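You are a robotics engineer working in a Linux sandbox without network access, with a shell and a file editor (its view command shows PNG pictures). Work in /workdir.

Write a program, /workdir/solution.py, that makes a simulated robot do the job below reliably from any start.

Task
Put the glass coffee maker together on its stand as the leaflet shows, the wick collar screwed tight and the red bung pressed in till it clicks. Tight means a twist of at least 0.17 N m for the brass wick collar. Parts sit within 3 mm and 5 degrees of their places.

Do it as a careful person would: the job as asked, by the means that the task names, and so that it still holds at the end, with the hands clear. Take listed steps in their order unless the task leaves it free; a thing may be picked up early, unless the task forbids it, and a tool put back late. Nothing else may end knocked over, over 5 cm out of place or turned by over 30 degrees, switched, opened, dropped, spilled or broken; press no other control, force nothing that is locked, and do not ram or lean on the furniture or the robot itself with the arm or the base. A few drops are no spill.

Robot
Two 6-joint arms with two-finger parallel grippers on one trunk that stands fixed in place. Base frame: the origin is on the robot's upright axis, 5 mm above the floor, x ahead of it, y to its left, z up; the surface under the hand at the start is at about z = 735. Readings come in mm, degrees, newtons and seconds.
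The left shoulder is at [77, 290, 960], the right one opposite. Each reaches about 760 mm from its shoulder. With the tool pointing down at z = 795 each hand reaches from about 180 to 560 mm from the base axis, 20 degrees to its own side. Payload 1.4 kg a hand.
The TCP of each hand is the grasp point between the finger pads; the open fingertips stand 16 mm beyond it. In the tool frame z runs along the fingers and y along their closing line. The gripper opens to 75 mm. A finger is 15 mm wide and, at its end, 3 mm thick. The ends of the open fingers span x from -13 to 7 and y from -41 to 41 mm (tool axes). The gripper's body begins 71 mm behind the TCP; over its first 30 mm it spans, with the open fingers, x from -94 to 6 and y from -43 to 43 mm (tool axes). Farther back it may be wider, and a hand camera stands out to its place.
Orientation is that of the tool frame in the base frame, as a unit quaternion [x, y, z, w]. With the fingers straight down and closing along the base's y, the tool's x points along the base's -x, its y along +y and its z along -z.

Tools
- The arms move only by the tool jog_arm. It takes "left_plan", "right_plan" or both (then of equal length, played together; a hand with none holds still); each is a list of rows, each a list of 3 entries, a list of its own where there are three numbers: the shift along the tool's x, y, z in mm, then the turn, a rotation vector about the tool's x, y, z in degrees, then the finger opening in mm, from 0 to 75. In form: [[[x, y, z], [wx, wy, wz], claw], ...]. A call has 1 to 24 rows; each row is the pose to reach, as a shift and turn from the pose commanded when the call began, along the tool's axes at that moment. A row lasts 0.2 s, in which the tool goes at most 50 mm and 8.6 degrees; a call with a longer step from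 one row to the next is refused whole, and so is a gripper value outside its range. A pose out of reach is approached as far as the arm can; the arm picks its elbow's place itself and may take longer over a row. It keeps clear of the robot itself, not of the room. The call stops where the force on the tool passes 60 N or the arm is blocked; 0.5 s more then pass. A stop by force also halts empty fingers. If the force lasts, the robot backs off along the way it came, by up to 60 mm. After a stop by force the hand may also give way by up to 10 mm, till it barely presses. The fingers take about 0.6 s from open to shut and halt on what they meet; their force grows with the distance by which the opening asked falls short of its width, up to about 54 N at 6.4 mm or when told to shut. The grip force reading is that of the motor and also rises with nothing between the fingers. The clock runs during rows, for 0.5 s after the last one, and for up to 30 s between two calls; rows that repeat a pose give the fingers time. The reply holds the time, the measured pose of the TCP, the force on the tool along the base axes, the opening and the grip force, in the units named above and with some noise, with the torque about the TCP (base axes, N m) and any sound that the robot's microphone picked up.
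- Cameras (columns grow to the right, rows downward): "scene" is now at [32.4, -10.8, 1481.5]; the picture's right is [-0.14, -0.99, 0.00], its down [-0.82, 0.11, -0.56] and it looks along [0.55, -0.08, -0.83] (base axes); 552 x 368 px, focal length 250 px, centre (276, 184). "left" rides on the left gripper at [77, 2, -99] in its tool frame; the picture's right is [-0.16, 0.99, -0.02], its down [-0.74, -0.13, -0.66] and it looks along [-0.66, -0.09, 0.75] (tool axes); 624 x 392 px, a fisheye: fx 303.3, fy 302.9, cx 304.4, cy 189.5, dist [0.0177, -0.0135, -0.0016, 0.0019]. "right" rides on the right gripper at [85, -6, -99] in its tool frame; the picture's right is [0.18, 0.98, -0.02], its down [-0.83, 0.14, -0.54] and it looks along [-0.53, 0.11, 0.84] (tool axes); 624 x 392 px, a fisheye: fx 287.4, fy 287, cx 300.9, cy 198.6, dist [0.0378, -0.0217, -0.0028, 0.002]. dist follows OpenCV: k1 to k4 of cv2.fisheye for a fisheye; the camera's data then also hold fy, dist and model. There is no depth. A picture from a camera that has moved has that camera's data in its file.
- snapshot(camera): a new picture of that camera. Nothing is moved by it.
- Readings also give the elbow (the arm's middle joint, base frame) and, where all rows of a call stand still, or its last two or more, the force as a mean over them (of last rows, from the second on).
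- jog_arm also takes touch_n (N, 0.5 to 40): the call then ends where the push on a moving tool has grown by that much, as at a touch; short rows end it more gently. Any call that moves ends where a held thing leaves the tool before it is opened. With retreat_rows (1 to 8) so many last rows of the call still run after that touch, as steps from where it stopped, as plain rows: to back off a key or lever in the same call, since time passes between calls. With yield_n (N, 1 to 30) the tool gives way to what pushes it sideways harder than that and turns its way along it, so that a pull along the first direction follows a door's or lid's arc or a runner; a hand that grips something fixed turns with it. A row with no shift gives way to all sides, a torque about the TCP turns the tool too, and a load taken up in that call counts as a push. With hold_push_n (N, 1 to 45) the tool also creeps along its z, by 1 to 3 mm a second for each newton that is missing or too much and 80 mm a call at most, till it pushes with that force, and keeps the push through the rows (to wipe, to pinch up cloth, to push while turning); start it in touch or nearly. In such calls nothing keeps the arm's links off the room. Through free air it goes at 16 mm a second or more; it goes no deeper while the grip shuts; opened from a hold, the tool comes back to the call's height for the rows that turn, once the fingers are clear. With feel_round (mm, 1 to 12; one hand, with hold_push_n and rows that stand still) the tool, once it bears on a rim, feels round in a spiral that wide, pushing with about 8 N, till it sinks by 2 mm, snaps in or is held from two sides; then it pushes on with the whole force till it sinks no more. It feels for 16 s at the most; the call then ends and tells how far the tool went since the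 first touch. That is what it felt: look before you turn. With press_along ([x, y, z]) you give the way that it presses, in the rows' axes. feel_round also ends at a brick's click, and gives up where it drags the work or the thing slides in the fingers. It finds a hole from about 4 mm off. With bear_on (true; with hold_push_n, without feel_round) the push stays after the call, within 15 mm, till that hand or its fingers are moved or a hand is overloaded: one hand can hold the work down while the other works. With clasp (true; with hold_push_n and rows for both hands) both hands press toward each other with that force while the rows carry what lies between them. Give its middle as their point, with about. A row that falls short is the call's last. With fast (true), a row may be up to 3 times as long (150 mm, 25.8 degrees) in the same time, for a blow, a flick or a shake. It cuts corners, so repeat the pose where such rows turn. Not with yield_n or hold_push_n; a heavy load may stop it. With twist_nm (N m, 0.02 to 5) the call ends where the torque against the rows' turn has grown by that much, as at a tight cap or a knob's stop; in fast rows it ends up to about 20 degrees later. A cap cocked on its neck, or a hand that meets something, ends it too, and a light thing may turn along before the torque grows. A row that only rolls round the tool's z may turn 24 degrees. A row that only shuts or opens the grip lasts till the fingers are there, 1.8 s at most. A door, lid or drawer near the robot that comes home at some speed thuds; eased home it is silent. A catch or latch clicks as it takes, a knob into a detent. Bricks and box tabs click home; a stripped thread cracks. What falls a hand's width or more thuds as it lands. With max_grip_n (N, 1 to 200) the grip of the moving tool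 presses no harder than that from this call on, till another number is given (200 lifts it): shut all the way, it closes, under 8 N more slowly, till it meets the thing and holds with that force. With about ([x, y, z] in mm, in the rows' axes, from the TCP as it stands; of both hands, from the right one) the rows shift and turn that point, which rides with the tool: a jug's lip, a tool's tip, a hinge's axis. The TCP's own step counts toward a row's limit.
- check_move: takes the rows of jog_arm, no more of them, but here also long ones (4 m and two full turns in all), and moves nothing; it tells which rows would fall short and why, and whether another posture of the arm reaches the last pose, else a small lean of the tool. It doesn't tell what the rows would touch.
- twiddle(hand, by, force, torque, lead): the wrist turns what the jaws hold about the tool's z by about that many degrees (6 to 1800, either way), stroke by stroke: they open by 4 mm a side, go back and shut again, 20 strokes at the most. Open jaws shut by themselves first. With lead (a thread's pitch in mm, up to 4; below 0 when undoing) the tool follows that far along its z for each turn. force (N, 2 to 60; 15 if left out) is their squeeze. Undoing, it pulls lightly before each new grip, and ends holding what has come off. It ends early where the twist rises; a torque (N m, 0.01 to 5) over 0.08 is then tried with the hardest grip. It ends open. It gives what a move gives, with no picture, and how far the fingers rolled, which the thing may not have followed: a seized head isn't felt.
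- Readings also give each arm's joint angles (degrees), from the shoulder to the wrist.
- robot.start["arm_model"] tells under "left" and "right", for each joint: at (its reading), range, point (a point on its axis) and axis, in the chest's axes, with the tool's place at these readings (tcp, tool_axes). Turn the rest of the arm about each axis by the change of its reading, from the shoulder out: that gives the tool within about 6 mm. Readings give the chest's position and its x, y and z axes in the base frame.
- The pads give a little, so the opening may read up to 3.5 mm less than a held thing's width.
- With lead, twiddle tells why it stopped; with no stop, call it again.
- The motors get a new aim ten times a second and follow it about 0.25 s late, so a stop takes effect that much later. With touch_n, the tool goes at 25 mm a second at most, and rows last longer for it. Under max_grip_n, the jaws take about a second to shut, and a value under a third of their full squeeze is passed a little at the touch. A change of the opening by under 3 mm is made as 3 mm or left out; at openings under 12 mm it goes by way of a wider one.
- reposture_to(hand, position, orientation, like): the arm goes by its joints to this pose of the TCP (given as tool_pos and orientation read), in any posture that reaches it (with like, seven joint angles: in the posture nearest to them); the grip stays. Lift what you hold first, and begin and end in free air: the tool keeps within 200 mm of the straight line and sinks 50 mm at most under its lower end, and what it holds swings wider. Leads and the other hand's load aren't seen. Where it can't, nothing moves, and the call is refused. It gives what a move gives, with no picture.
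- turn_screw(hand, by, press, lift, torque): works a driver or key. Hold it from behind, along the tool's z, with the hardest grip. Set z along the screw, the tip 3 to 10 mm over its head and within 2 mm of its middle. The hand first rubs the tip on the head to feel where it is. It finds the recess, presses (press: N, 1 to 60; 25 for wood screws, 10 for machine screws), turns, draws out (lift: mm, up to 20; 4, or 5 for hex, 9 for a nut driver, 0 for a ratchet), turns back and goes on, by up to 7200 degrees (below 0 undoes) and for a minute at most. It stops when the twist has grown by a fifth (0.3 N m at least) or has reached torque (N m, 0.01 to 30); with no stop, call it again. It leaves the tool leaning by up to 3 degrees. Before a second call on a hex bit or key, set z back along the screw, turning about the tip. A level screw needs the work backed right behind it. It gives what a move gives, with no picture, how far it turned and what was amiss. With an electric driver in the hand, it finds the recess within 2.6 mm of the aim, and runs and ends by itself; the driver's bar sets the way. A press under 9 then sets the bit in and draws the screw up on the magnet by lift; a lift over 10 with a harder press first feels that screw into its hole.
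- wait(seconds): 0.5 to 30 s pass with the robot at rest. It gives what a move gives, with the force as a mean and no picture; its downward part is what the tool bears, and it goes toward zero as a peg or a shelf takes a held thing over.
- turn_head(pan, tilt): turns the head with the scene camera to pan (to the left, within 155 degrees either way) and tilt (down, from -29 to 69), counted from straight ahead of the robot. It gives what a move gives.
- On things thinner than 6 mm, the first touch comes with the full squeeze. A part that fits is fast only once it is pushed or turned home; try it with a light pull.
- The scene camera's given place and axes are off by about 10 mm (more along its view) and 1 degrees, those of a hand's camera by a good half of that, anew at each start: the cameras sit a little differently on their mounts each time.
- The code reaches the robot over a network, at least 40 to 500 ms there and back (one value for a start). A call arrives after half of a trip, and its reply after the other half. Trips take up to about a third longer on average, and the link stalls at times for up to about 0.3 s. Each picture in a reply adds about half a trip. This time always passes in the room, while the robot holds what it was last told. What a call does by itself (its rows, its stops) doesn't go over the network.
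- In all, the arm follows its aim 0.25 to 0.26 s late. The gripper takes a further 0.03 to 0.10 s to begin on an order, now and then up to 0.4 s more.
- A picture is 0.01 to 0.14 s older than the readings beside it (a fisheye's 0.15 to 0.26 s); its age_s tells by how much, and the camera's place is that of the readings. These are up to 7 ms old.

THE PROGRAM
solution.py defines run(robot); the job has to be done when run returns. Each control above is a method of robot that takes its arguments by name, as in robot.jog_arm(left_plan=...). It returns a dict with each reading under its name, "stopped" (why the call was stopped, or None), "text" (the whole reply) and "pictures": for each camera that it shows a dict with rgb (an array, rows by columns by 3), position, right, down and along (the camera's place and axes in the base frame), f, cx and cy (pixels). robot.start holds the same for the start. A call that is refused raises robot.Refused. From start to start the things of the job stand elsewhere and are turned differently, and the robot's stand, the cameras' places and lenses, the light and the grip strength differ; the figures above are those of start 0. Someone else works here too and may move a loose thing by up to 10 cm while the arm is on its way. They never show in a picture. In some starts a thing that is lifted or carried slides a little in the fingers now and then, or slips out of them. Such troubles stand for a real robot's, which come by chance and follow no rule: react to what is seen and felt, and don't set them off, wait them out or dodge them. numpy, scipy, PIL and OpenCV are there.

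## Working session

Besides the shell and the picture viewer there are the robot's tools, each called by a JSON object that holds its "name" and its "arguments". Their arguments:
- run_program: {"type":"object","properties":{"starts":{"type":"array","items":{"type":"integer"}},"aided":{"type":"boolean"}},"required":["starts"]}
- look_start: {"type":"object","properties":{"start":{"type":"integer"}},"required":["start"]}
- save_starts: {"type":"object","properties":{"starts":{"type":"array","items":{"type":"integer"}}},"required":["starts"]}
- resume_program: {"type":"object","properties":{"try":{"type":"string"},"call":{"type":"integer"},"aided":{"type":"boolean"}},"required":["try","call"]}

Start 0 reads:
time_s: 0.0
left_tool_pos: [310.5, 119.7, 957.5]
left_orientation: [0.002, 1.0, -0.002, -0.001]
left_force: [0.3, 0.0, 0.1]
left_wrist_torque: [-0.01, 0.01, 0.01]
left_width: 74.9
left_grasp_force: 0.1
left_joint angles: [31.3, 16.2, 0.0, 91.2, 72.6, 89.7, 31.2]
left_elbow: [140.0, 251.0, 1213.8]
right_tool_pos: [299.2, -554.8, 957.1]
right_orientation: [0.002, 1.0, -0.006, 0.0]
right_force: [-0.2, 1.4, -0.3]
right_wrist_torque: [-0.01, 0.01, 0.01]
right_width: 74.9
right_grasp_force: 0.0
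right_joint angles: [-41.7, 23.9, 0.0, 80.7, 74.9, 90.6, -41.5]
right_elbow: [154.9, -385.0, 1201.0]
chest position: [0.1, -0.1, 959.8]
chest axes: [[1.0, -0.0005, 0.0], [0.0005, 1.0, 0.0], [0.0, 0.0, 1.0]]
head pan, tilt: [-7.8, 56.3]
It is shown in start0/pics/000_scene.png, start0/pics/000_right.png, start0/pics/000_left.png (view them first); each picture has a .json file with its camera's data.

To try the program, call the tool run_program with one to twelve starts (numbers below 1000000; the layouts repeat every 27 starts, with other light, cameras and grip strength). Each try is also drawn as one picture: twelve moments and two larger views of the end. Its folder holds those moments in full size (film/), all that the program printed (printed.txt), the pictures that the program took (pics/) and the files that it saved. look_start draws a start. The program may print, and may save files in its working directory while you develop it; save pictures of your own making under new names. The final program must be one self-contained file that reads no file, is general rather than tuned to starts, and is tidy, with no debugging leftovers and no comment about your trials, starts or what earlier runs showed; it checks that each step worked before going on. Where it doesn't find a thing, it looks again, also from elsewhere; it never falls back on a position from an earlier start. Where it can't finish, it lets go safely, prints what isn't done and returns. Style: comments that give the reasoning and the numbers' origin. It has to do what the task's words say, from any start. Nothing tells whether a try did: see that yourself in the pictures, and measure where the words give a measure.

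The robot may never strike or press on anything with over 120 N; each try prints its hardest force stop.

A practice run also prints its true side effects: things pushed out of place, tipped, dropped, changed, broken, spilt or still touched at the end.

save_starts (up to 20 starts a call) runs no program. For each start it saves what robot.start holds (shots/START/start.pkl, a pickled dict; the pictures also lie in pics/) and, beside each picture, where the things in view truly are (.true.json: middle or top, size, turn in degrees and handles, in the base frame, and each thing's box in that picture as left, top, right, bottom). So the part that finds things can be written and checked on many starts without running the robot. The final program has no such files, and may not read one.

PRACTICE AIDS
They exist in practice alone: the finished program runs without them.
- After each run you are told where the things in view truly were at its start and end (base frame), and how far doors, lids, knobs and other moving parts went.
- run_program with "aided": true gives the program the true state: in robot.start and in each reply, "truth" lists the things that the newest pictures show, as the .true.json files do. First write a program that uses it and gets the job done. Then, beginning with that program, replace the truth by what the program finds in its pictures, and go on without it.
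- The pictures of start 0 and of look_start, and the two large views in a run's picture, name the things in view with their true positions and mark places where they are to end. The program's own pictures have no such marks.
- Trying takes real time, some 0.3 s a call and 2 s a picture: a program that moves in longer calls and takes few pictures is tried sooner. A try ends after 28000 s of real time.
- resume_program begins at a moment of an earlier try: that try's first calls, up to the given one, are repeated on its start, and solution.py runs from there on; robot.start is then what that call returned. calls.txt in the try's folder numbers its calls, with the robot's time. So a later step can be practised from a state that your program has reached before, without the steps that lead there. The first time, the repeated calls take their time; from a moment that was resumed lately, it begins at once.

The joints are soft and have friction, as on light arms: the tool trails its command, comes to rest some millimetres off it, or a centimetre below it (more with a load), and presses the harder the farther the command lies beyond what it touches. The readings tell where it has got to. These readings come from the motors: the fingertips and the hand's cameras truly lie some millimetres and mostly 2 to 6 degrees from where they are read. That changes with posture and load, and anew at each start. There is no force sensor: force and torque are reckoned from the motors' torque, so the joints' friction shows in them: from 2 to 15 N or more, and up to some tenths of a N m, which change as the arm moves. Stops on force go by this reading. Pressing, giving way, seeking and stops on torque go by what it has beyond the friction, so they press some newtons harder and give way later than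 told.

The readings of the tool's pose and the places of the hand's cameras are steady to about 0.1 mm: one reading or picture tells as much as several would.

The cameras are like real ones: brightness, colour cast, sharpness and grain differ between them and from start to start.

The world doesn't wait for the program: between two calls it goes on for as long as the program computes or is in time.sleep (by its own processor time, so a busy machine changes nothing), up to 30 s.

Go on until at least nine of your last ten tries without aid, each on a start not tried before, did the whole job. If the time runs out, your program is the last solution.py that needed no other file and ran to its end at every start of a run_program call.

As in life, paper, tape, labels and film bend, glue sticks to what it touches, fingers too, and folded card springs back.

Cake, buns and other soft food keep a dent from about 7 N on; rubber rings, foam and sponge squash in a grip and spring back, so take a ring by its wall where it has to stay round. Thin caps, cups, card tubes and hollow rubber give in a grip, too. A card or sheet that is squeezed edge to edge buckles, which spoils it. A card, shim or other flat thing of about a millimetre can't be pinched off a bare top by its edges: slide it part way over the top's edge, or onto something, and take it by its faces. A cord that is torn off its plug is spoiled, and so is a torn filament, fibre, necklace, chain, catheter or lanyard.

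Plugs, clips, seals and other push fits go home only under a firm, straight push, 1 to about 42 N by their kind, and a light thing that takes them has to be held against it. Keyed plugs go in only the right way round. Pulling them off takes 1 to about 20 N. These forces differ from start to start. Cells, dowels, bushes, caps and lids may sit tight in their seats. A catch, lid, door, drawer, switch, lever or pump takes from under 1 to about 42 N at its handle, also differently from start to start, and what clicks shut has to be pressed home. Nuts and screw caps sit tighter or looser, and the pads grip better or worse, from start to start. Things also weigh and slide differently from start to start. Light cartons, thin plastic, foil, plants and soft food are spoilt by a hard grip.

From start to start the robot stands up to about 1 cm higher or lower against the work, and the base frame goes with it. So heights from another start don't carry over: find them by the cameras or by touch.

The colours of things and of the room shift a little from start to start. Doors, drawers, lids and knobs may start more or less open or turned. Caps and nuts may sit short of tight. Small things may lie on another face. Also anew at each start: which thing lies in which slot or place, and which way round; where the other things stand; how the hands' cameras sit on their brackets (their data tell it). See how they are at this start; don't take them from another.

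```bash
cd /workdir; ls -laR . | head -50; nproc; free -g; python3 -c "import cv2, scipy, numpy; print(cv2.__version__, scipy.__version__, numpy.__version__)"; for f in start0/pics/*.json; do echo $f; cat $f; echo; done
```

```text
.:
total 16
drwxr-xr-x  4 agent agent 4096 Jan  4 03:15 .
drwxr-xr-x 22 root  root  4096 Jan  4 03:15 ..
drwxr-xr-x  2 agent agent 4096 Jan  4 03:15 pics
drwxr-xr-x  3 agent agent 4096 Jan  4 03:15 start0

./pics:
total 8
drwxr-xr-x 2 agent agent 4096 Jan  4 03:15 .
drwxr-xr-x 4 agent agent 4096 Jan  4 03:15 ..

./start0:
total 12
drwxr-xr-x 3 agent agent 4096 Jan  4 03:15 .
drwxr-xr-x 4 agent agent 4096 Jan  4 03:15 ..
drwxr-xr-x 2 agent agent 4096 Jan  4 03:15 pics

./start0/pics:
total 944
drwxr-xr-x 2 agent agent   4096 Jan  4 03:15 .
drwxr-xr-x 3 agent agent   4096 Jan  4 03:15 ..
-rw-r--r-- 1 agent agent    273 Jan  1  1970 000_left.json
-rw-r--r-- 1 agent agent 326995 Jan  1  1970 000_left.png
-rw-r--r-- 1 agent agent    273 Jan  1  1970 000_right.json
-rw-r--r-- 1 agent agent 312168 Jan  1  1970 000_right.png
-rw-r--r-- 1 agent agent    196 Jan  1  1970 000_scene.json
-rw-r--r-- 1 agent agent 299070 Jan  1  1970 000_scene.png
2
               total        used        free      shared  buff/cache   available
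Mem:               3           0           3           0           0           3
Swap:              0           0           0
4.12.0 1.16.1 2.3.5
start0/pics/000_left.json
{"position": [233.9, 122.8, 1057.2], "right": [0.1613, 0.9868, 0.0136], "down": [0.7379, -0.1297, 0.6624], "along": [0.6554, -0.0969, -0.749], "f": 303.3, "cx": 304.4, "cy": 189.5, "fy": 302.9, "dist": [0.0177, -0.0135, -0.0016, 0.0019], "model": "fisheye", "age_s": 0.184}
start0/pics/000_right.json
{"position": [214.1, -558.1, 1056.8], "right": [-0.1752, 0.9845, 0.0075], "down": [0.8282, 0.1433, 0.5419], "along": [0.5324, 0.1012, -0.8405], "f": 287.4, "cx": 300.9, "cy": 198.6, "fy": 287.0, "dist": [0.0378, -0.0217, -0.0028, 0.002], "model": "fisheye", "age_s": 0.181}
start0/pics/000_scene.json
{"position": [32.4, -10.8, 1481.5], "right": [-0.1365, -0.9906, 0.0], "down": [-0.8238, 0.1135, -0.5554], "along": [0.5503, -0.0758, -0.8316], "f": 249.5, "cx": 276.0, "cy": 184.0, "age_s": 0.036}
```

View /workdir/start0/pics/000_scene.png

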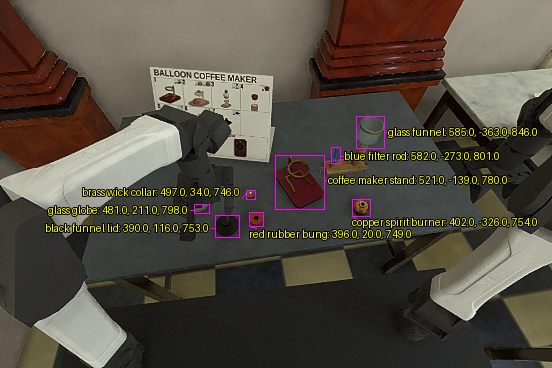

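View /workdir/start0/pics/000_right.png

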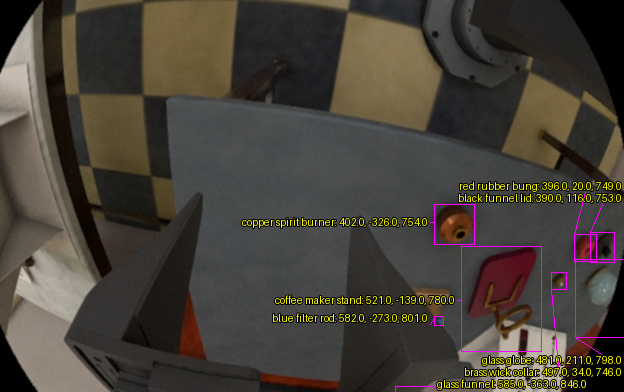

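View /workdir/start0/pics/000_left.png

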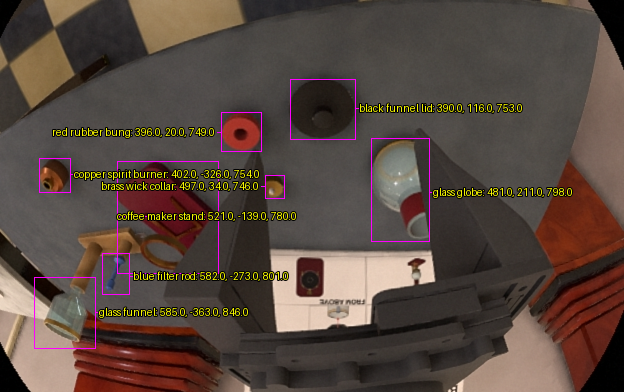

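{"name": "save_starts", "arguments": {"starts": [0,1,2,3,4,5,6,7,8,9,10,11,12,13]}}

```text
shots/0: start.pkl, pics/000_scene.true.json, pics/000_right.true.json, pics/000_left.true.json
shots/1: start.pkl, pics/000_scene.true.json, pics/000_right.true.json, pics/000_left.true.json
shots/2: start.pkl, pics/000_scene.true.json, pics/000_right.true.json, pics/000_left.true.json
shots/3: start.pkl, pics/000_scene.true.json, pics/000_right.true.json, pics/000_left.true.json
shots/4: start.pkl, pics/000_scene.true.json, pics/000_right.true.json, pics/000_left.true.json
shots/5: start.pkl, pics/000_scene.true.json, pics/000_right.true.json, pics/000_left.true.json
shots/6: start.pkl, pics/000_scene.true.json, pics/000_right.true.json, pics/000_left.true.json
shots/7: start.pkl, pics/000_scene.true.json, pics/000_right.true.json, pics/000_left.true.json
shots/8: start.pkl, pics/000_scene.true.json, pics/000_right.true.json, pics/000_left.true.json
shots/9: start.pkl, pics/000_scene.true.json, pics/000_right.true.json, pics/000_left.true.json
shots/10: start.pkl, pics/000_scene.true.json, pics/000_right.true.json, pics/000_left.true.json
shots/11: start.pkl, pics/000_scene.true.json, pics/000_right.true.json, pics/000_left.true.json
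shots/12: start.pkl, pics/000_scene.true.json, pics/000_right.true.json, pics/000_left.true.json
shots/13: start.pkl, pics/000_scene.true.json, pics/000_right.true.json, pics/000_left.true.json
```

```bash
cd /workdir; ls shots/0 shots/0/pics; cat shots/0/pics/000_scene.true.json; echo; python3 -c "
import pickle
d=pickle.load(open('shots/0/start.pkl','rb'))
for k,v in d.items():
    if k=='pictures':
        for c,p in v.items(): print(c,{a:(b if a!='rgb' else b.shape) for a,b in p.items()})
    else: print(k,':',v)
"
```

```text
shots/0:
pics
start.pkl

shots/0/pics:
000_left.json
000_left.png
000_left.true.json
000_right.json
000_right.png
000_right.true.json
000_scene.json
000_scene.png
000_scene.true.json
{"time_s": 0.0, "things": [{"name": "coffee maker stand", "centre": [521.0, -139.0, 780.0], "size": [116.0, 170.0, 90.0], "yaw": -68.0, "tilt": 0, "foot_top_z": [735.0, 825.0], "box": [275, 155, 324, 209]}, {"name": "copper spirit burner", "centre": [402.0, -326.0, 754.0], "size": [52.0, 52.0, 38.0], "yaw": -110.0, "tilt": 0, "foot_top_z": [735.0, 773.0], "box": [352, 199, 370, 216]}, {"name": "glass globe", "centre": [481.0, 211.0, 798.0], "size": [88.0, 83.0, 125.0], "yaw": -94.0, "tilt": 0, "foot_top_z": [735.0, 860.0], "box": [194, 204, 209, 213]}, {"name": "glass funnel", "centre": [585.0, -363.0, 846.0], "size": [74.0, 74.0, 192.0], "yaw": -88.0, "tilt": 0, "foot_top_z": [750.0, 942.0], "box": [356, 116, 384, 148]}, {"name": "blue filter rod", "centre": [582.0, -273.0, 801.0], "size": [22.0, 22.0, 98.0], "yaw": -88.0, "tilt": 0, "foot_top_z": [752.0, 850.0], "box": [331, 147, 340, 163]}, {"name": "black funnel lid", "centre": [390.0, 116.0, 753.0], "size": [76.0, 76.0, 35.0], "yaw": -119.0, "tilt": 0, "foot_top_z": [735.0, 770.0], "box": [215, 215, 239, 237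]}, {"name": "brass wick collar", "centre": [497.0, 34.0, 746.0], "size": [30.0, 30.0, 22.0], "yaw": -81.0, "tilt": 0, "foot_top_z": [735.0, 757.0], "box": [246, 190, 255, 199]}, {"name": "red rubber bung", "centre": [396.0, 20.0, 749.0], "size": [44.0, 44.0, 27.0], "yaw": -116.0, "tilt": 0, "foot_top_z": [735.0, 762.0], "box": [249, 212, 263, 226]}]}
stopped : None
text : time_s: 0.0
left_tool_pos: [310.5, 119.7, 957.5]
left_orientation: [0.002, 1.0, -0.002, -0.001]
left_force: [0.3, 0.0, 0.1]
left_wrist_torque: [-0.01, 0.01, 0.01]
left_width: 74.9
left_grasp_force: 0.1
left_joint angles: [31.3, 16.2, 0.0, 91.2, 72.6, 89.7, 31.2]
left_elbow: [140.0, 251.0, 1213.8]
right_tool_pos: [299.2, -554.8, 957.1]
right_orientation: [0.002, 1.0, -0.006, 0.0]
right_force: [-0.2, 1.4, -0.3]
right_wrist_torque: [-0.01, 0.01, 0.01]
right_width: 74.9
right_grasp_force: 0.0
right_joint angles: [-41.7, 23.9, 0.0, 80.7, 74.9, 90.6, -41.5]
right_elbow: [154.9, -385.0, 1201.0]
chest position: [0.1, -0.1, 959.8]
chest axes: [[1.0, -0.0005, 0.0], [0.0005, 1.0, 0.0], [0.0, 0.0, 1.0]]
head pan, tilt: [-7.8, 56.3]
time_s : 0.0
left_tool_pos : [310.5, 119.7, 957.5]
left_orientation : [0.002, 1.0, -0.002, -0.001]
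left_force : [0.3, 0.0, 0.1]
left_wrist_torque : [-0.01, 0.01, 0.01]
left_width : 74.9
left_grasp_force : 0.1
left_joint angles : [31.3, 16.2, 0.0, 91.2, 72.6, 89.7, 31.2]
left_elbow : [140.0, 251.0, 1213.8]
right_tool_pos : [299.2, -554.8, 957.1]
right_orientation : [0.002, 1.0, -0.006, 0.0]
right_force : [-0.2, 1.4, -0.3]
right_wrist_torque : [-0.01, 0.01, 0.01]
right_width : 74.9
right_grasp_force : 0.0
right_joint angles : [-41.7, 23.9, 0.0, 80.7, 74.9, 90.6, -41.5]
right_elbow : [154.9, -385.0, 1201.0]
chest position : [0.1, -0.1, 959.8]
chest axes : [[1.0, -0.0005, 0.0], [0.0005, 1.0, 0.0], [0.0, 0.0, 1.0]]
head pan, tilt : [-7.8, 56.3]
scene {'position': array([  32.4,  -10.8, 1481.5]), 'right': array([-0.1365, -0.9906,  0.    ]), 'down': array([-0.8238,  0.1135, -0.5554]), 'along': array([ 0.5503, -0.0758, -0.8316]), 'f': 249.5, 'cx': 276.0, 'cy': 184.0, 'age_s': 0.036, 'rgb': (368, 552, 3)}
right {'position': array([ 214.1, -558.1, 1056.8]), 'right': array([-0.1752,  0.9845,  0.0075]), 'down': array([0.8282, 0.1433, 0.5419]), 'along': array([ 0.5324,  0.1012, -0.8405]), 'f': 287.4, 'cx': 300.9, 'cy': 198.6, 'fy': 287.0, 'dist': array([ 0.0378, -0.0217, -0.0028,  0.002 ]), 'model': 'fisheye', 'age_s': 0.181, 'rgb': (392, 624, 3)}
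left {'position': array([ 233.9,  122.8, 1057.2]), 'right': array([0.1613, 0.9868, 0.0136]), 'down': array([ 0.7379, -0.1297,  0.6624]), 'along': array([ 0.6554, -0.0969, -0.749 ]), 'f': 303.3, 'cx': 304.4, 'cy': 189.5, 'fy': 302.9, 'dist': array([ 0.0177, -0.0135, -0.0016,  0.0019]), 'model': 'fisheye', 'age_s': 0.184, 'rgb': (392, 624, 3)}
arm_model : {'left': {'at': [31.34, 16.17, 0.0, 91.19, 72.64, 89.75, 31.21], 'range': [[-148.0, 173.0], [-88.0, 118.0], [0.0, 0.0], [2.0, 175.0], [-88.0, 88.0], [2.0, 178.0], [-118.0, 118.0]], 'point': [[60.0, 300.0, -40.9], [77.1, 289.6, 0.0], [77.1, 289.6, 0.0], [139.9, 251.3, 253.6], [354.9, 120.4, 237.7], [388.6, 99.8, 163.7], [354.8, 120.3, 128.4]], 'axis': [[0.0, 0.0, -1.0], [0.5202, 0.8541, 0.0], [0.0, 0.0, 0.0], [0.5202, 0.8541, 0.0], [0.5202, 0.8541, 0.0], [0.8541, -0.5202, 0.0], [0.0023, 0.0038, 1.0]], 'slides': [False, False, False, False, False, False, False], 'tcp': [310.5, 119.9, -2.5], 'tool_axes': [[-1.0, 0.0024, 0.0023], [0.0024, 1.0, -0.0038], [-0.0023, -0.0038, -1.0]]}, 'right': {'at': [-41.68, 23.93, 0.0, 80.7, 74.92, 90.57, -41.47], 'range': [[-148.0, 173.0], [-88.0, 118.0], [0.0, 0.0], [2.0, 175.0], [-88.0, 88.0], [2.0, 178.0], [-118.0, 118.0]], 'point': [[60.0, -300.0, -40.9], [75.0, -313.3, 0.0], [75.0, -313.3, 0.0], [154.9, -384.5, 241.3], [343.3, -552.2, 237.5], [373.2, -578.9, 163.8], [343.7, -553.1, 128.2]], 'axis': [[0.0, 0.0, 1.0], [0.665, 0.7468, 0.0], [0.0, 0.0, 0.0], [0.665, 0.7468, 0.0], [0.665, 0.7468, 0.0], [-0.7468, 0.665, -0.0077], [-0.0009, -0.0125, -0.9999]], 'slides': [False, False, False, False, False, False, False], 'tcp': [299.6, -554.6, -2.8], 'tool_axes': [[-1.0, 0.0037, 0.0008], [0.0037, 0.9999, -0.0125], [-0.0009, -0.0125, -0.9999]]}}
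```

```bash
cd /workdir; mkdir -p v; python3 -c "
import json,glob
for s in range(14):
    seen={}
    for c in ['scene','left','right']:
        for t in json.load(open(f'shots/{s}/pics/000_{c}.true.json'))['things']:
            seen[t['name']]=t
    print('start',s)
    for n,t in sorted(seen.items()): print('   ',n,t['centre'],t['size'],t['yaw'],t['tilt'],t['foot_top_z'], {k:v for k,v in t.items() if k not in ('name','centre','size','yaw','tilt','foot_top_z','box')})
import pickle,cv2,numpy as np
ims=[pickle.load(open(f'shots/{s}/start.pkl','rb'))['pictures']['scene']['rgb'] for s in range(14)]
print([i.shape for i in ims])
for k in range(0,12,6):
    g=np.vstack([np.hstack(ims[k+3*r:k+3*r+3]) for r in range(2)])
    cv2.imwrite(f'v/scenes{k}.png',g[...,::-1])
"
```

```text
start 0
    black funnel lid [390.0, 116.0, 753.0] [76.0, 76.0, 35.0] -119.0 0 [735.0, 770.0] {}
    blue filter rod [582.0, -273.0, 801.0] [22.0, 22.0, 98.0] -88.0 0 [752.0, 850.0] {}
    brass wick collar [497.0, 34.0, 746.0] [30.0, 30.0, 22.0] -81.0 0 [735.0, 757.0] {}
    coffee maker stand [521.0, -139.0, 780.0] [116.0, 170.0, 90.0] -68.0 0 [735.0, 825.0] {}
    copper spirit burner [402.0, -326.0, 754.0] [52.0, 52.0, 38.0] -110.0 0 [735.0, 773.0] {}
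    glass funnel [585.0, -363.0, 846.0] [74.0, 74.0, 192.0] -88.0 0 [750.0, 942.0] {}
    glass globe [481.0, 211.0, 798.0] [88.0, 83.0, 125.0] -94.0 0 [735.0, 860.0] {}
    red rubber bung [396.0, 20.0, 749.0] [44.0, 44.0, 27.0] -116.0 0 [735.0, 762.0] {}
start 1
    black funnel lid [360.0, -328.0, 755.0] [76.0, 76.0, 35.0] -87.0 0 [738.0, 773.0] {}
    blue filter rod [571.0, -337.0, 804.0] [22.0, 22.0, 98.0] -97.0 0 [755.0, 853.0] {}
    brass wick collar [464.0, 143.0, 749.0] [30.0, 30.0, 22.0] -80.0 0 [738.0, 760.0] {}
    coffee maker stand [501.0, -148.0, 783.0] [116.0, 170.0, 90.0] -115.0 0 [738.0, 828.0] {}
    copper spirit burner [388.0, 40.0, 757.0] [52.0, 52.0, 38.0] -111.0 0 [738.0, 776.0] {}
    glass funnel [561.0, -427.0, 849.0] [74.0, 74.0, 192.0] -97.0 0 [753.0, 945.0] {}
    glass globe [562.0, 204.0, 800.0] [88.0, 83.0, 125.0] -55.0 0 [738.0, 863.0] {}
    red rubber bung [602.0, -64.0, 751.0] [44.0, 44.0, 27.0] -120.0 0 [738.0, 765.0] {}
start 2
    black funnel lid [401.0, -305.0, 750.0] [76.0, 76.0, 35.0] -112.0 0 [733.0, 768.0] {}
    blue filter rod [508.0, -298.0, 799.0] [22.0, 22.0, 98.0] -97.0 0 [750.0, 848.0] {}
    brass wick collar [402.0, 63.0, 744.0] [30.0, 30.0, 22.0] -136.0 0 [733.0, 755.0] {}
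    coffee maker stand [530.0, -102.0, 778.0] [116.0, 170.0, 90.0] -57.0 0 [733.0, 823.0] {}
    copper spirit burner [343.0, 43.0, 752.0] [52.0, 52.0, 38.0] -69.0 0 [733.0, 771.0] {}
    glass funnel [497.0, -387.0, 844.0] [74.0, 74.0, 192.0] -97.0 0 [748.0, 940.0] {}
    glass globe [620.0, 128.0, 795.0] [88.0, 83.0, 125.0] -130.0 0 [733.0, 858.0] {}
    red rubber bung [438.0, 100.0, 746.0] [44.0, 44.0, 27.0] -95.0 0 [733.0, 760.0] {}
start 3
    black funnel lid [328.0, -240.0, 757.0] [76.0, 76.0, 35.0] -125.0 0 [740.0, 775.0] {}
    blue filter rod [545.0, -203.0, 806.0] [22.0, 22.0, 98.0] -85.0 0 [757.0, 855.0] {}
    brass wick collar [506.0, 160.0, 751.0] [30.0, 30.0, 22.0] -77.0 0 [740.0, 762.0] {}
    coffee maker stand [489.0, 18.0, 785.0] [116.0, 170.0, 90.0] -107.0 0 [740.0, 830.0] {}
    copper spirit burner [321.0, 94.0, 759.0] [52.0, 52.0, 38.0] -100.0 0 [740.0, 778.0] {}
    glass funnel [552.0, -293.0, 851.0] [74.0, 74.0, 192.0] -85.0 0 [755.0, 947.0] {}
    glass globe [563.0, 266.0, 802.0] [88.0, 83.0, 125.0] -130.0 0 [740.0, 865.0] {}
    leaflet [773.0, 162.0, 872.0] [420.0, 193.0, 265.0] -83.0 0 [740.0, 1005.0] {}
    red rubber bung [426.0, 219.0, 753.0] [44.0, 44.0, 27.0] -104.0 0 [740.0, 767.0] {}
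start 4
    black funnel lid [452.0, -258.0, 753.0] [76.0, 76.0, 35.0] -101.0 0 [735.0, 770.0] {}
    blue filter rod [560.0, -202.0, 801.0] [22.0, 22.0, 98.0] -88.0 0 [752.0, 850.0] {}
    brass wick collar [358.0, 131.0, 746.0] [30.0, 30.0, 22.0] -67.0 0 [735.0, 757.0] {}
    coffee maker stand [480.0, -8.0, 780.0] [116.0, 170.0, 90.0] -58.0 0 [735.0, 825.0] {}
    copper spirit burner [454.0, 107.0, 754.0] [52.0, 52.0, 38.0] -67.0 0 [735.0, 773.0] {}
    glass funnel [562.0, -292.0, 846.0] [74.0, 74.0, 192.0] -88.0 0 [750.0, 942.0] {}
    glass globe [517.0, 309.0, 798.0] [88.0, 83.0, 125.0] -75.0 0 [735.0, 860.0] {}
    red rubber bung [529.0, 179.0, 749.0] [44.0, 44.0, 27.0] -65.0 0 [735.0, 762.0] {}
start 5
    black funnel lid [352.0, -208.0, 750.0] [76.0, 76.0, 35.0] -114.0 0 [732.0, 767.0] {}
    blue filter rod [541.0, -258.0, 798.0] [22.0, 22.0, 98.0] -92.0 0 [749.0, 847.0] {}
    brass wick collar [395.0, 153.0, 743.0] [30.0, 30.0, 22.0] -114.0 0 [732.0, 754.0] {}
    coffee maker stand [481.0, -97.0, 777.0] [116.0, 170.0, 90.0] -100.0 0 [732.0, 822.0] {}
    copper spirit burner [474.0, 51.0, 751.0] [52.0, 52.0, 38.0] -88.0 0 [732.0, 770.0] {}
    glass funnel [538.0, -348.0, 843.0] [74.0, 74.0, 192.0] -92.0 0 [747.0, 939.0] {}
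    glass globe [563.0, 192.0, 795.0] [88.0, 83.0, 125.0] -85.0 0 [732.0, 857.0] {}
    red rubber bung [463.0, 165.0, 746.0] [44.0, 44.0, 27.0] -101.0 0 [732.0, 759.0] {}
start 6
    black funnel lid [381.0, -173.0, 754.0] [76.0, 76.0, 35.0] -54.0 0 [737.0, 772.0] {}
    blue filter rod [561.0, -204.0, 803.0] [22.0, 22.0, 98.0] -88.0 0 [754.0, 852.0] {}
    brass wick collar [311.0, 214.0, 748.0] [30.0, 30.0, 22.0] -80.0 0 [737.0, 759.0] {}
    coffee maker stand [513.0, 2.0, 782.0] [116.0, 170.0, 90.0] -93.0 0 [737.0, 827.0] {}
    copper spirit burner [404.0, 106.0, 756.0] [52.0, 52.0, 38.0] -99.0 0 [737.0, 775.0] {}
    glass funnel [565.0, -294.0, 848.0] [74.0, 74.0, 192.0] -88.0 0 [752.0, 944.0] {}
    glass globe [461.0, 268.0, 799.0] [88.0, 83.0, 125.0] -86.0 0 [737.0, 862.0] {}
    leaflet [728.0, 216.0, 870.0] [420.0, 193.0, 265.0] -83.0 0 [737.0, 1002.0] {}
    red rubber bung [503.0, 153.0, 750.0] [44.0, 44.0, 27.0] -93.0 0 [737.0, 764.0] {}
start 7
    black funnel lid [423.0, -255.0, 765.0] [76.0, 76.0, 35.0] -85.0 0 [747.0, 782.0] {}
    blue filter rod [543.0, -264.0, 813.0] [22.0, 22.0, 98.0] -93.0 0 [764.0, 862.0] {}
    brass wick collar [517.0, 70.0, 758.0] [30.0, 30.0, 22.0] -120.0 0 [747.0, 769.0] {}
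    coffee maker stand [498.0, -82.0, 792.0] [116.0, 170.0, 90.0] -59.0 0 [747.0, 837.0] {}
    copper spirit burner [416.0, 115.0, 766.0] [52.0, 52.0, 38.0] -83.0 0 [747.0, 785.0] {}
    glass funnel [538.0, -354.0, 858.0] [74.0, 74.0, 192.0] -93.0 0 [762.0, 954.0] {}
    glass globe [513.0, 250.0, 810.0] [88.0, 83.0, 125.0] -100.0 0 [747.0, 872.0] {}
    red rubber bung [362.0, 202.0, 761.0] [44.0, 44.0, 27.0] -90.0 0 [747.0, 774.0] {}
start 8
    black funnel lid [377.0, -334.0, 753.0] [76.0, 76.0, 35.0] -106.0 0 [735.0, 770.0] {}
    blue filter rod [498.0, -279.0, 801.0] [22.0, 22.0, 98.0] -95.0 0 [752.0, 850.0] {}
    brass wick collar [502.0, 147.0, 746.0] [30.0, 30.0, 22.0] -144.0 0 [735.0, 757.0] {}
    coffee maker stand [488.0, -115.0, 780.0] [116.0, 170.0, 90.0] -54.0 0 [735.0, 825.0] {}
    copper spirit burner [431.0, 90.0, 754.0] [52.0, 52.0, 38.0] -92.0 0 [735.0, 773.0] {}
    glass funnel [489.0, -369.0, 846.0] [74.0, 74.0, 192.0] -95.0 0 [750.0, 942.0] {}
    glass globe [597.0, 179.0, 798.0] [88.0, 83.0, 125.0] -124.0 0 [735.0, 860.0] {}
    red rubber bung [378.0, 186.0, 749.0] [44.0, 44.0, 27.0] -92.0 0 [735.0, 762.0] {}
start 9
    black funnel lid [457.0, -199.0, 755.0] [76.0, 76.0, 35.0] -103.0 0 [738.0, 773.0] {}
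    blue filter rod [558.0, -203.0, 804.0] [22.0, 22.0, 98.0] -86.0 0 [755.0, 853.0] {}
    brass wick collar [525.0, 160.0, 749.0] [30.0, 30.0, 22.0] -111.0 0 [738.0, 760.0] {}
    coffee maker stand [491.0, 20.0, 783.0] [116.0, 170.0, 90.0] -105.0 0 [738.0, 828.0] {}
    copper spirit burner [344.0, 127.0, 757.0] [52.0, 52.0, 38.0] -74.0 0 [738.0, 776.0] {}
    glass funnel [564.0, -293.0, 849.0] [74.0, 74.0, 192.0] -86.0 0 [753.0, 945.0] {}
    glass globe [453.0, 251.0, 800.0] [88.0, 83.0, 125.0] -52.0 0 [738.0, 863.0] {}
    leaflet [758.0, 215.0, 870.0] [420.0, 193.0, 265.0] -88.0 0 [738.0, 1003.0] {}
    red rubber bung [276.0, 246.0, 751.0] [44.0, 44.0, 27.0] -104.0 0 [738.0, 765.0] {}
start 10
    black funnel lid [375.0, 183.0, 748.0] [76.0, 76.0, 35.0] -62.0 0 [730.0, 765.0] {}
    blue filter rod [570.0, -189.0, 796.0] [22.0, 22.0, 98.0] -87.0 0 [747.0, 845.0] {}
    brass wick collar [553.0, 224.0, 741.0] [30.0, 30.0, 22.0] -57.0 0 [730.0, 752.0] {}
    coffee maker stand [485.0, -12.0, 775.0] [116.0, 170.0, 90.0] -109.0 0 [730.0, 820.0] {}
    copper spirit burner [380.0, 303.0, 749.0] [52.0, 52.0, 38.0] -62.0 0 [730.0, 768.0] {}
    glass funnel [575.0, -279.0, 841.0] [74.0, 74.0, 192.0] -87.0 0 [745.0, 937.0] {}
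    glass globe [514.0, 297.0, 793.0] [88.0, 83.0, 125.0] -120.0 0 [730.0, 855.0] {}
    leaflet [713.0, 252.0, 863.0] [420.0, 193.0, 265.0] -82.0 0 [730.0, 996.0] {}
    red rubber bung [439.0, -236.0, 744.0] [44.0, 44.0, 27.0] -59.0 0 [730.0, 757.0] {}
start 11
    black funnel lid [365.0, -148.0, 754.0] [76.0, 76.0, 35.0] -121.0 0 [736.0, 771.0] {}
    blue filter rod [566.0, -184.0, 802.0] [22.0, 22.0, 98.0] -84.0 0 [753.0, 851.0] {}
    brass wick collar [530.0, 176.0, 747.0] [30.0, 30.0, 22.0] -108.0 0 [736.0, 758.0] {}
    coffee maker stand [492.0, 55.0, 781.0] [116.0, 170.0, 90.0] -80.0 0 [736.0, 826.0] {}
    copper spirit burner [429.0, 154.0, 755.0] [52.0, 52.0, 38.0] -60.0 0 [736.0, 774.0] {}
    glass funnel [575.0, -273.0, 847.0] [74.0, 74.0, 192.0] -84.0 0 [751.0, 943.0] {}
    glass globe [527.0, 275.0, 799.0] [88.0, 83.0, 125.0] -101.0 0 [736.0, 861.0] {}
    leaflet [713.0, 292.0, 869.0] [420.0, 193.0, 265.0] -90.0 0 [736.0, 1001.0] {}
    red rubber bung [328.0, 192.0, 750.0] [44.0, 44.0, 27.0] -67.0 0 [736.0, 763.0] {}
start 12
    black funnel lid [439.0, -254.0, 753.0] [76.0, 76.0, 35.0] -134.0 0 [736.0, 771.0] {}
    blue filter rod [554.0, -205.0, 802.0] [22.0, 22.0, 98.0] -88.0 0 [753.0, 851.0] {}
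    brass wick collar [515.0, 125.0, 747.0] [30.0, 30.0, 22.0] -82.0 0 [736.0, 758.0] {}
    coffee maker stand [503.0, -31.0, 781.0] [116.0, 170.0, 90.0] -106.0 0 [736.0, 826.0] {}
    copper spirit burner [437.0, 88.0, 755.0] [52.0, 52.0, 38.0] -93.0 0 [736.0, 774.0] {}
    glass funnel [558.0, -294.0, 847.0] [74.0, 74.0, 192.0] -88.0 0 [751.0, 943.0] {}
    glass globe [459.0, 324.0, 798.0] [88.0, 83.0, 125.0] -81.0 0 [736.0, 861.0] {}
    leaflet [712.0, 276.0, 868.0] [420.0, 193.0, 265.0] -98.0 0 [736.0, 1001.0] {}
    red rubber bung [302.0, 139.0, 749.0] [44.0, 44.0, 27.0] -50.0 0 [736.0, 763.0] {}
start 13
    black funnel lid [449.0, -227.0, 755.0] [76.0, 76.0, 35.0] -101.0 0 [738.0, 773.0] {}
    blue filter rod [547.0, -150.0, 804.0] [22.0, 22.0, 98.0] -83.0 0 [755.0, 853.0] {}
    brass wick collar [359.0, 314.0, 749.0] [30.0, 30.0, 22.0] -41.0 0 [738.0, 760.0] {}
    coffee maker stand [466.0, 102.0, 783.0] [116.0, 170.0, 90.0] -97.0 0 [738.0, 828.0] {}
    copper spirit burner [316.0, 161.0, 757.0] [52.0, 52.0, 38.0] -72.0 0 [738.0, 776.0] {}
    glass funnel [558.0, -239.0, 849.0] [74.0, 74.0, 192.0] -83.0 0 [753.0, 945.0] {}
    glass globe [488.0, 371.0, 800.0] [88.0, 83.0, 125.0] -108.0 0 [738.0, 863.0] {}
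    leaflet [760.0, 356.0, 871.0] [420.0, 193.0, 265.0] -83.0 0 [738.0, 1003.0] {}
    red rubber bung [501.0, 243.0, 751.0] [44.0, 44.0, 27.0] -55.0 0 [738.0, 765.0] {}
[(368, 552, 3), (368, 552, 3), (368, 552, 3), (368, 552, 3), (368, 552, 3), (368, 552, 3), (368, 552, 3), (368, 552, 3), (368, 552, 3), (368, 552, 3), (368, 552, 3), (368, 552, 3), (368, 552, 3), (368, 552, 3)]
```

View /workdir/v/scenes0.png

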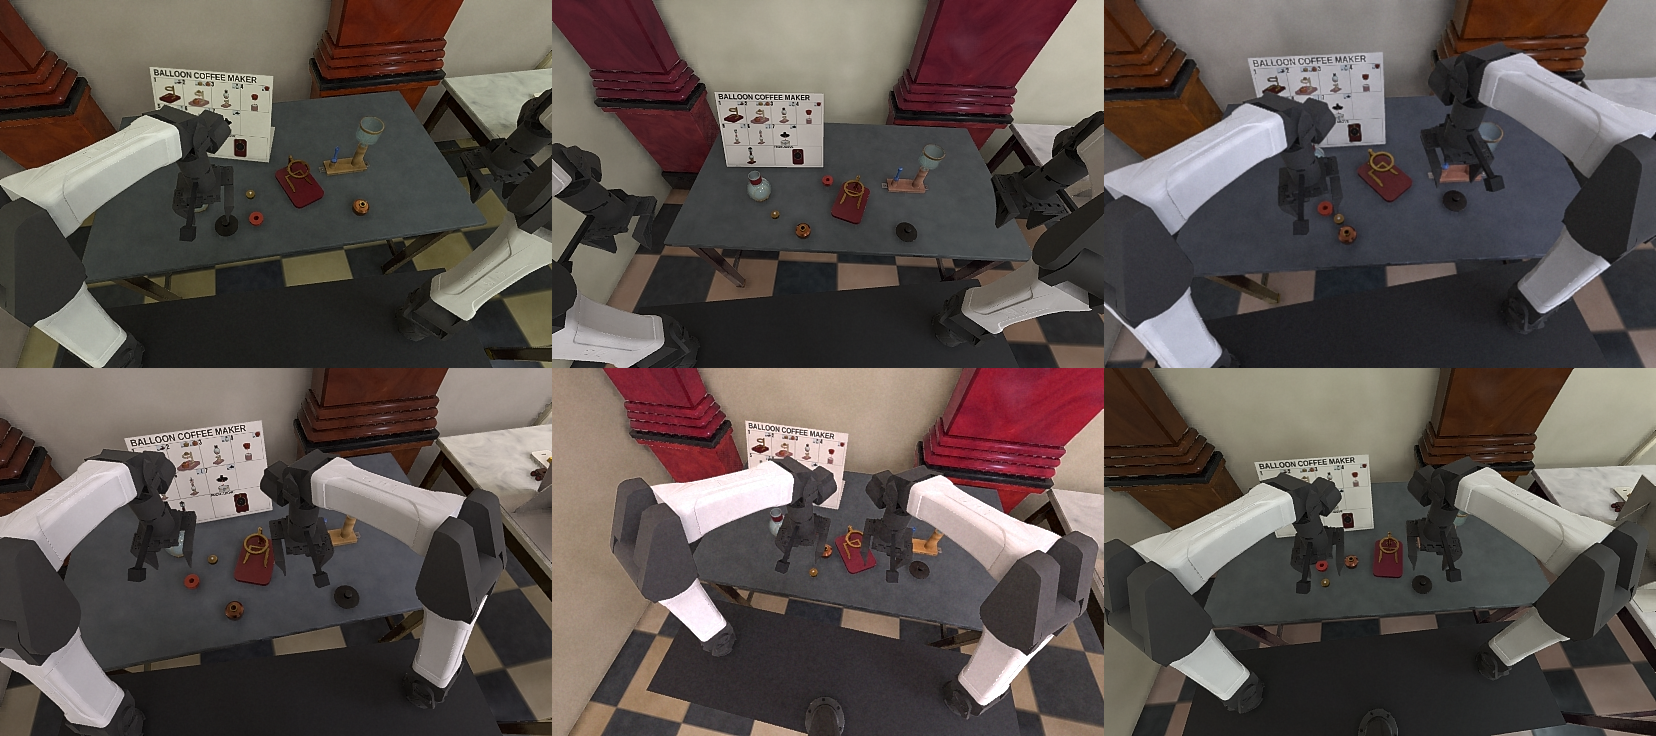

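View /workdir/v/scenes6.png

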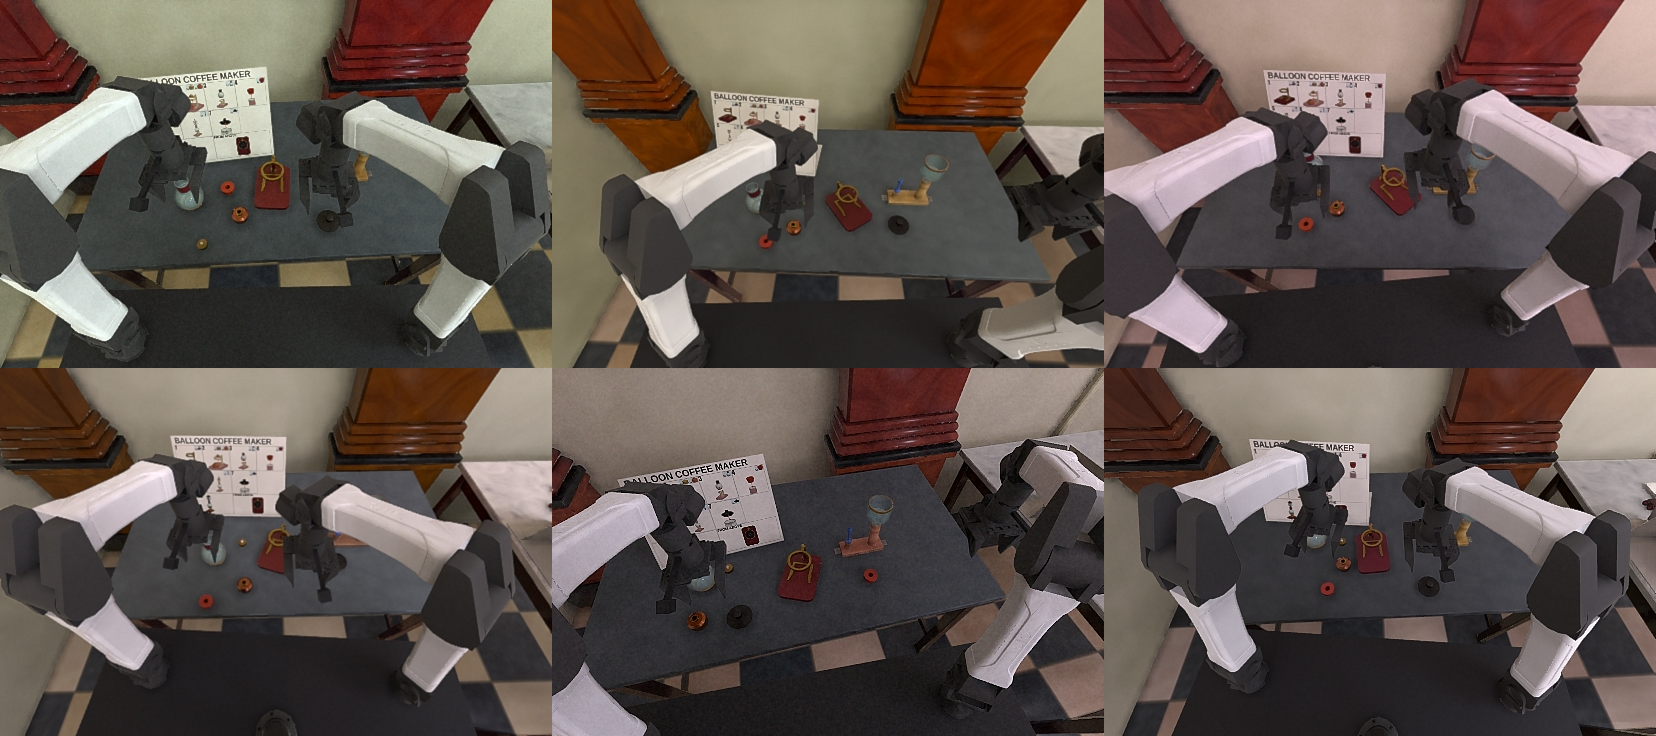

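```bash
cd /workdir; mkdir -p dev; cat > dev/base0.py <<'EOF'
import numpy as np, cv2, pickle, os
from scipy.spatial.transform import Rotation as Rot

DOWN = np.diag([-1.0, 1.0, -1.0])
def Rz(a): return Rot.from_euler('z', a, degrees=True).as_matrix()
def Ry(a): return Rot.from_euler('y', a, degrees=True).as_matrix()
def Rx(a): return Rot.from_euler('x', a, degrees=True).as_matrix()
def ori(yaw=0, pitch=0):
    # pitch>0: fingers point forward
    return Rz(yaw) @ Ry(-pitch) @ DOWN

class Dev:
    def __init__(s, robot):
        s.r = robot; s.last = robot.start; s.log = []
        s.cmd = {h: s.pose(h) for h in ('left', 'right')}
        s.w = {h: 75 for h in ('left', 'right')}
    def pose(s, h):
        return np.array(s.last[h + '_tool_pos'], float), Rot.from_quat(s.last[h + '_orientation']).as_matrix()
    def call(s, name, **k):
        r = getattr(s.r, name)(**k)
        if 'left_tool_pos' in r: s.last = r
        s.log.append((name, k, r))
        return r
    def move(s, h, p, R=None, w=None, step=35, ang=7, hold=0, **k):
        p0, R0 = s.cmd[h]
        p = np.array(p, float); R = R0 if R is None else R
        if w is not None: s.w[h] = w
        d = R0.T @ (p - p0); rv = Rot.from_matrix(R0.T @ R).as_rotvec(degrees=True)
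        n = max(1, int(np.ceil(max(np.linalg.norm(d) / step, np.linalg.norm(rv) / ang))))
        if n + hold > 24:
            s.move(h, (p0 + p) / 2, R0 @ Rot.from_rotvec(rv / 2, degrees=True).as_matrix(), None, step, ang, 0, **k)
            return s.move(h, p, R, None, step, ang, hold, **k)
        rows = [[list(d * min(i, n) / n), list(rv * min(i, n) / n), s.w[h]] for i in range(1, n + 1 + hold)]
        r = s.call('jog_arm', **{h + '_plan': rows}, **k)
        s.cmd[h] = (p, R)
        if r['stopped']:
            print('STOPPED', r['stopped']); s.cmd[h] = s.pose(h)
        return r
    def save(s):
        pickle.dump((s.r.start, s.log), open('log.pkl', 'wb'))
EOF
cat > dev/e1.py <<'EOF'
def run(robot):
    d = Dev(robot)
    print(os.getcwd(), os.listdir('.'), os.path.exists('/workdir/dev'))
    print(robot.start.get('truth'))
    try:
        r = d.move('left', [400, 250, 1000], ori(0, 30)); print(r['text'], list(r['pictures']), list(r))
        r = d.call('snapshot', camera='left'); print(r['text'], list(r['pictures']), list(r))
        for y in (320, 200, 90):
            for z in (960, 880):
                if z == 880 and y > 100: z = 910
                r = d.move('left', [580, y, z], ori(0, 60)); print(r['text'])
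                d.call('snapshot', camera='left')
        r = d.move('left', [400, 250, 1000], ori(0, 30))
    finally:
        d.save()
EOF
cat dev/base0.py dev/e1.py > solution.py
```

```text
(no output)
```

{"name": "run_program", "arguments": {"starts": [0], "aided": true}}

```text
start 0: the program ran to its end; ended at 18 s after 15 calls; force stops 0; side effects: none; picture: runs/002_start0/film.png
truly, at the start (base frame, mm): coffee maker stand middle [521.0, -139.0, 780.0], turned -68.0 degrees; copper spirit burner middle [402.0, -326.0, 754.0], turned -110.0 degrees; glass globe middle [481.0, 211.0, 798.0], turned -94.0 degrees; glass funnel middle [585.0, -363.0, 846.0], turned -88.0 degrees; blue filter rod middle [582.0, -273.0, 801.0], turned -88.0 degrees; black funnel lid middle [390.0, 116.0, 753.0], turned -119.0 degrees; brass wick collar middle [497.0, 34.0, 746.0], turned -81.0 degrees; red rubber bung middle [396.0, 20.0, 749.0], turned -116.0 degrees
truly, at the end (base frame, mm): coffee maker stand middle [521.0, -139.0, 780.0], turned -68.0 degrees; copper spirit burner middle [402.0, -326.0, 754.0], turned -110.0 degrees; glass globe middle [481.0, 211.0, 798.0], turned -94.0 degrees; glass funnel middle [585.0, -363.0, 846.0], turned -88.0 degrees; blue filter rod middle [582.0, -273.0, 801.0], turned -88.0 degrees; black funnel lid middle [390.0, 116.0, 753.0], turned -119.0 degrees; brass wick collar middle [497.0, 34.0, 746.0], turned -81.0 degrees; red rubber bung middle [396.0, 20.0, 749.0], turned -116.0 degrees; leaflet middle [777.0, 139.0, 868.0], turned -104.0 degrees
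est position: [0.1, -0.1, 959.8]
chest axes: [[1.0, 0.0, 0.0], [0.0, 1.0, 0.0], [0.0, 0.0, 1.0]]
head pan, tilt: [-7.8, 56.3]
time_s: 10.6
left_tool_pos: [580.8, 200.7, 911.3]
left_orientation: [0.001, 0.866, 0.0, 0.501]
left_force: [-0.5, -0.3, 4.0]
left_wrist_torque: [0.01, 0.08, 0.02]
left_width: 74.9
left_grasp_force: 0.0
left_joint angles: [14.0, 24.8, 0.0, 109.9, -14.0, 102.1, 7.0]
left_elbow: [186.9, 267.8, 1199.9]
right_tool_pos: [299.4, -554.7, 957.1]
right_orientation: [0.002, 1.0, -0.006, -0.001]
right_force: [-1.2, 0.4, 0.1]
right_wrist_torque: [0.02, 0.01, -0.01]
right_width: 74.9
right_grasp_force: 0.1
right_joint angles: [-41.7, 23.9, 0.0, 80.7, 74.9, 90.6, -41.5]
right_elbow: [154.9, -385.0, 1201.0]
left joints allow a turn about the tool's z of: [120.0, -110.0]
chest position: [0.1, -0.1, 959.8]
chest axes: [[1.0, 0.0, 0.0], [0.0, 1.0, 0.0], [0.0, 0.0, 1.0]]
head pan, tilt: [-7.8, 56.3]
time_s: 12.9
left_tool_pos: [578.4, 89.7, 961.4]
left_orientation: [0.001, 0.866, -0.001, 0.501]
left_force: [-5.8, 3.3, -0.9]
left_wrist_torque: [-0.02, -0.05, -0.11]
left_width: 74.9
left_grasp_force: 0.0
left_joint angles: [27.9, 28.1, 0.0, 91.9, 3.1, 113.8, 14.8]
left_elbow: [187.1, 231.9, 1193.0]
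right_tool_pos: [299.4, -554.7, 957.1]
right_orientation: [0.002, 1.0, -0.006, -0.001]
right_force: [-0.3, 0.1, -1.1]
right_wrist_torque: [0.01, 0.03, 0.0]
right_width: 74.9
right_grasp_force: 0.1
right_joint angles: [-41.7, 23.9, 0.0, 80.7, 74.9, 90.6, -41.5]
right_elbow: [154.9, -385.0, 1201.0]
left joints allow a turn about the tool's z of: [130.0, -100.0]
chest position: [0.1, -0.1, 959.8]
chest axes: [[1.0, 0.0, 0.0], [0.0, 1.0, 0.0], [0.0, 0.0, 1.0]]
head pan, tilt: [-7.8, 56.3]
time_s: 15.0
left_tool_pos: [580.0, 89.5, 883.0]
left_orientation: [0.0, 0.865, -0.001, 0.502]
left_force: [0.7, -0.6, 2.1]
left_wrist_torque: [0.06, 0.11, -0.05]
left_width: 74.9
left_grasp_force: 0.1
left_joint angles: [27.9, 35.2, 0.0, 100.0, -12.4, 113.8, 14.7]
left_elbow: [211.7, 219.9, 1175.9]
right_tool_pos: [299.4, -554.7, 957.1]
right_orientation: [0.002, 1.0, -0.006, -0.001]
right_force: [0.5, -0.1, -0.2]
right_wrist_torque: [0.02, 0.0, 0.0]
right_width: 74.9
right_grasp_force: 0.0
right_joint angles: [-41.7, 23.9, 0.0, 80.7, 74.9, 90.6, -41.5]
right_elbow: [154.9, -385.0, 1201.0]
left joints allow a turn about the tool's z of: [130.0, -100.0]
chest position: [0.1, -0.1, 959.8]
chest axes: [[1.0, 0.0, 0.0], [0.0, 1.0, 0.0], [0.0, 0.0, 1.0]]
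head pan, tilt: [-7.8, 56.3]
```

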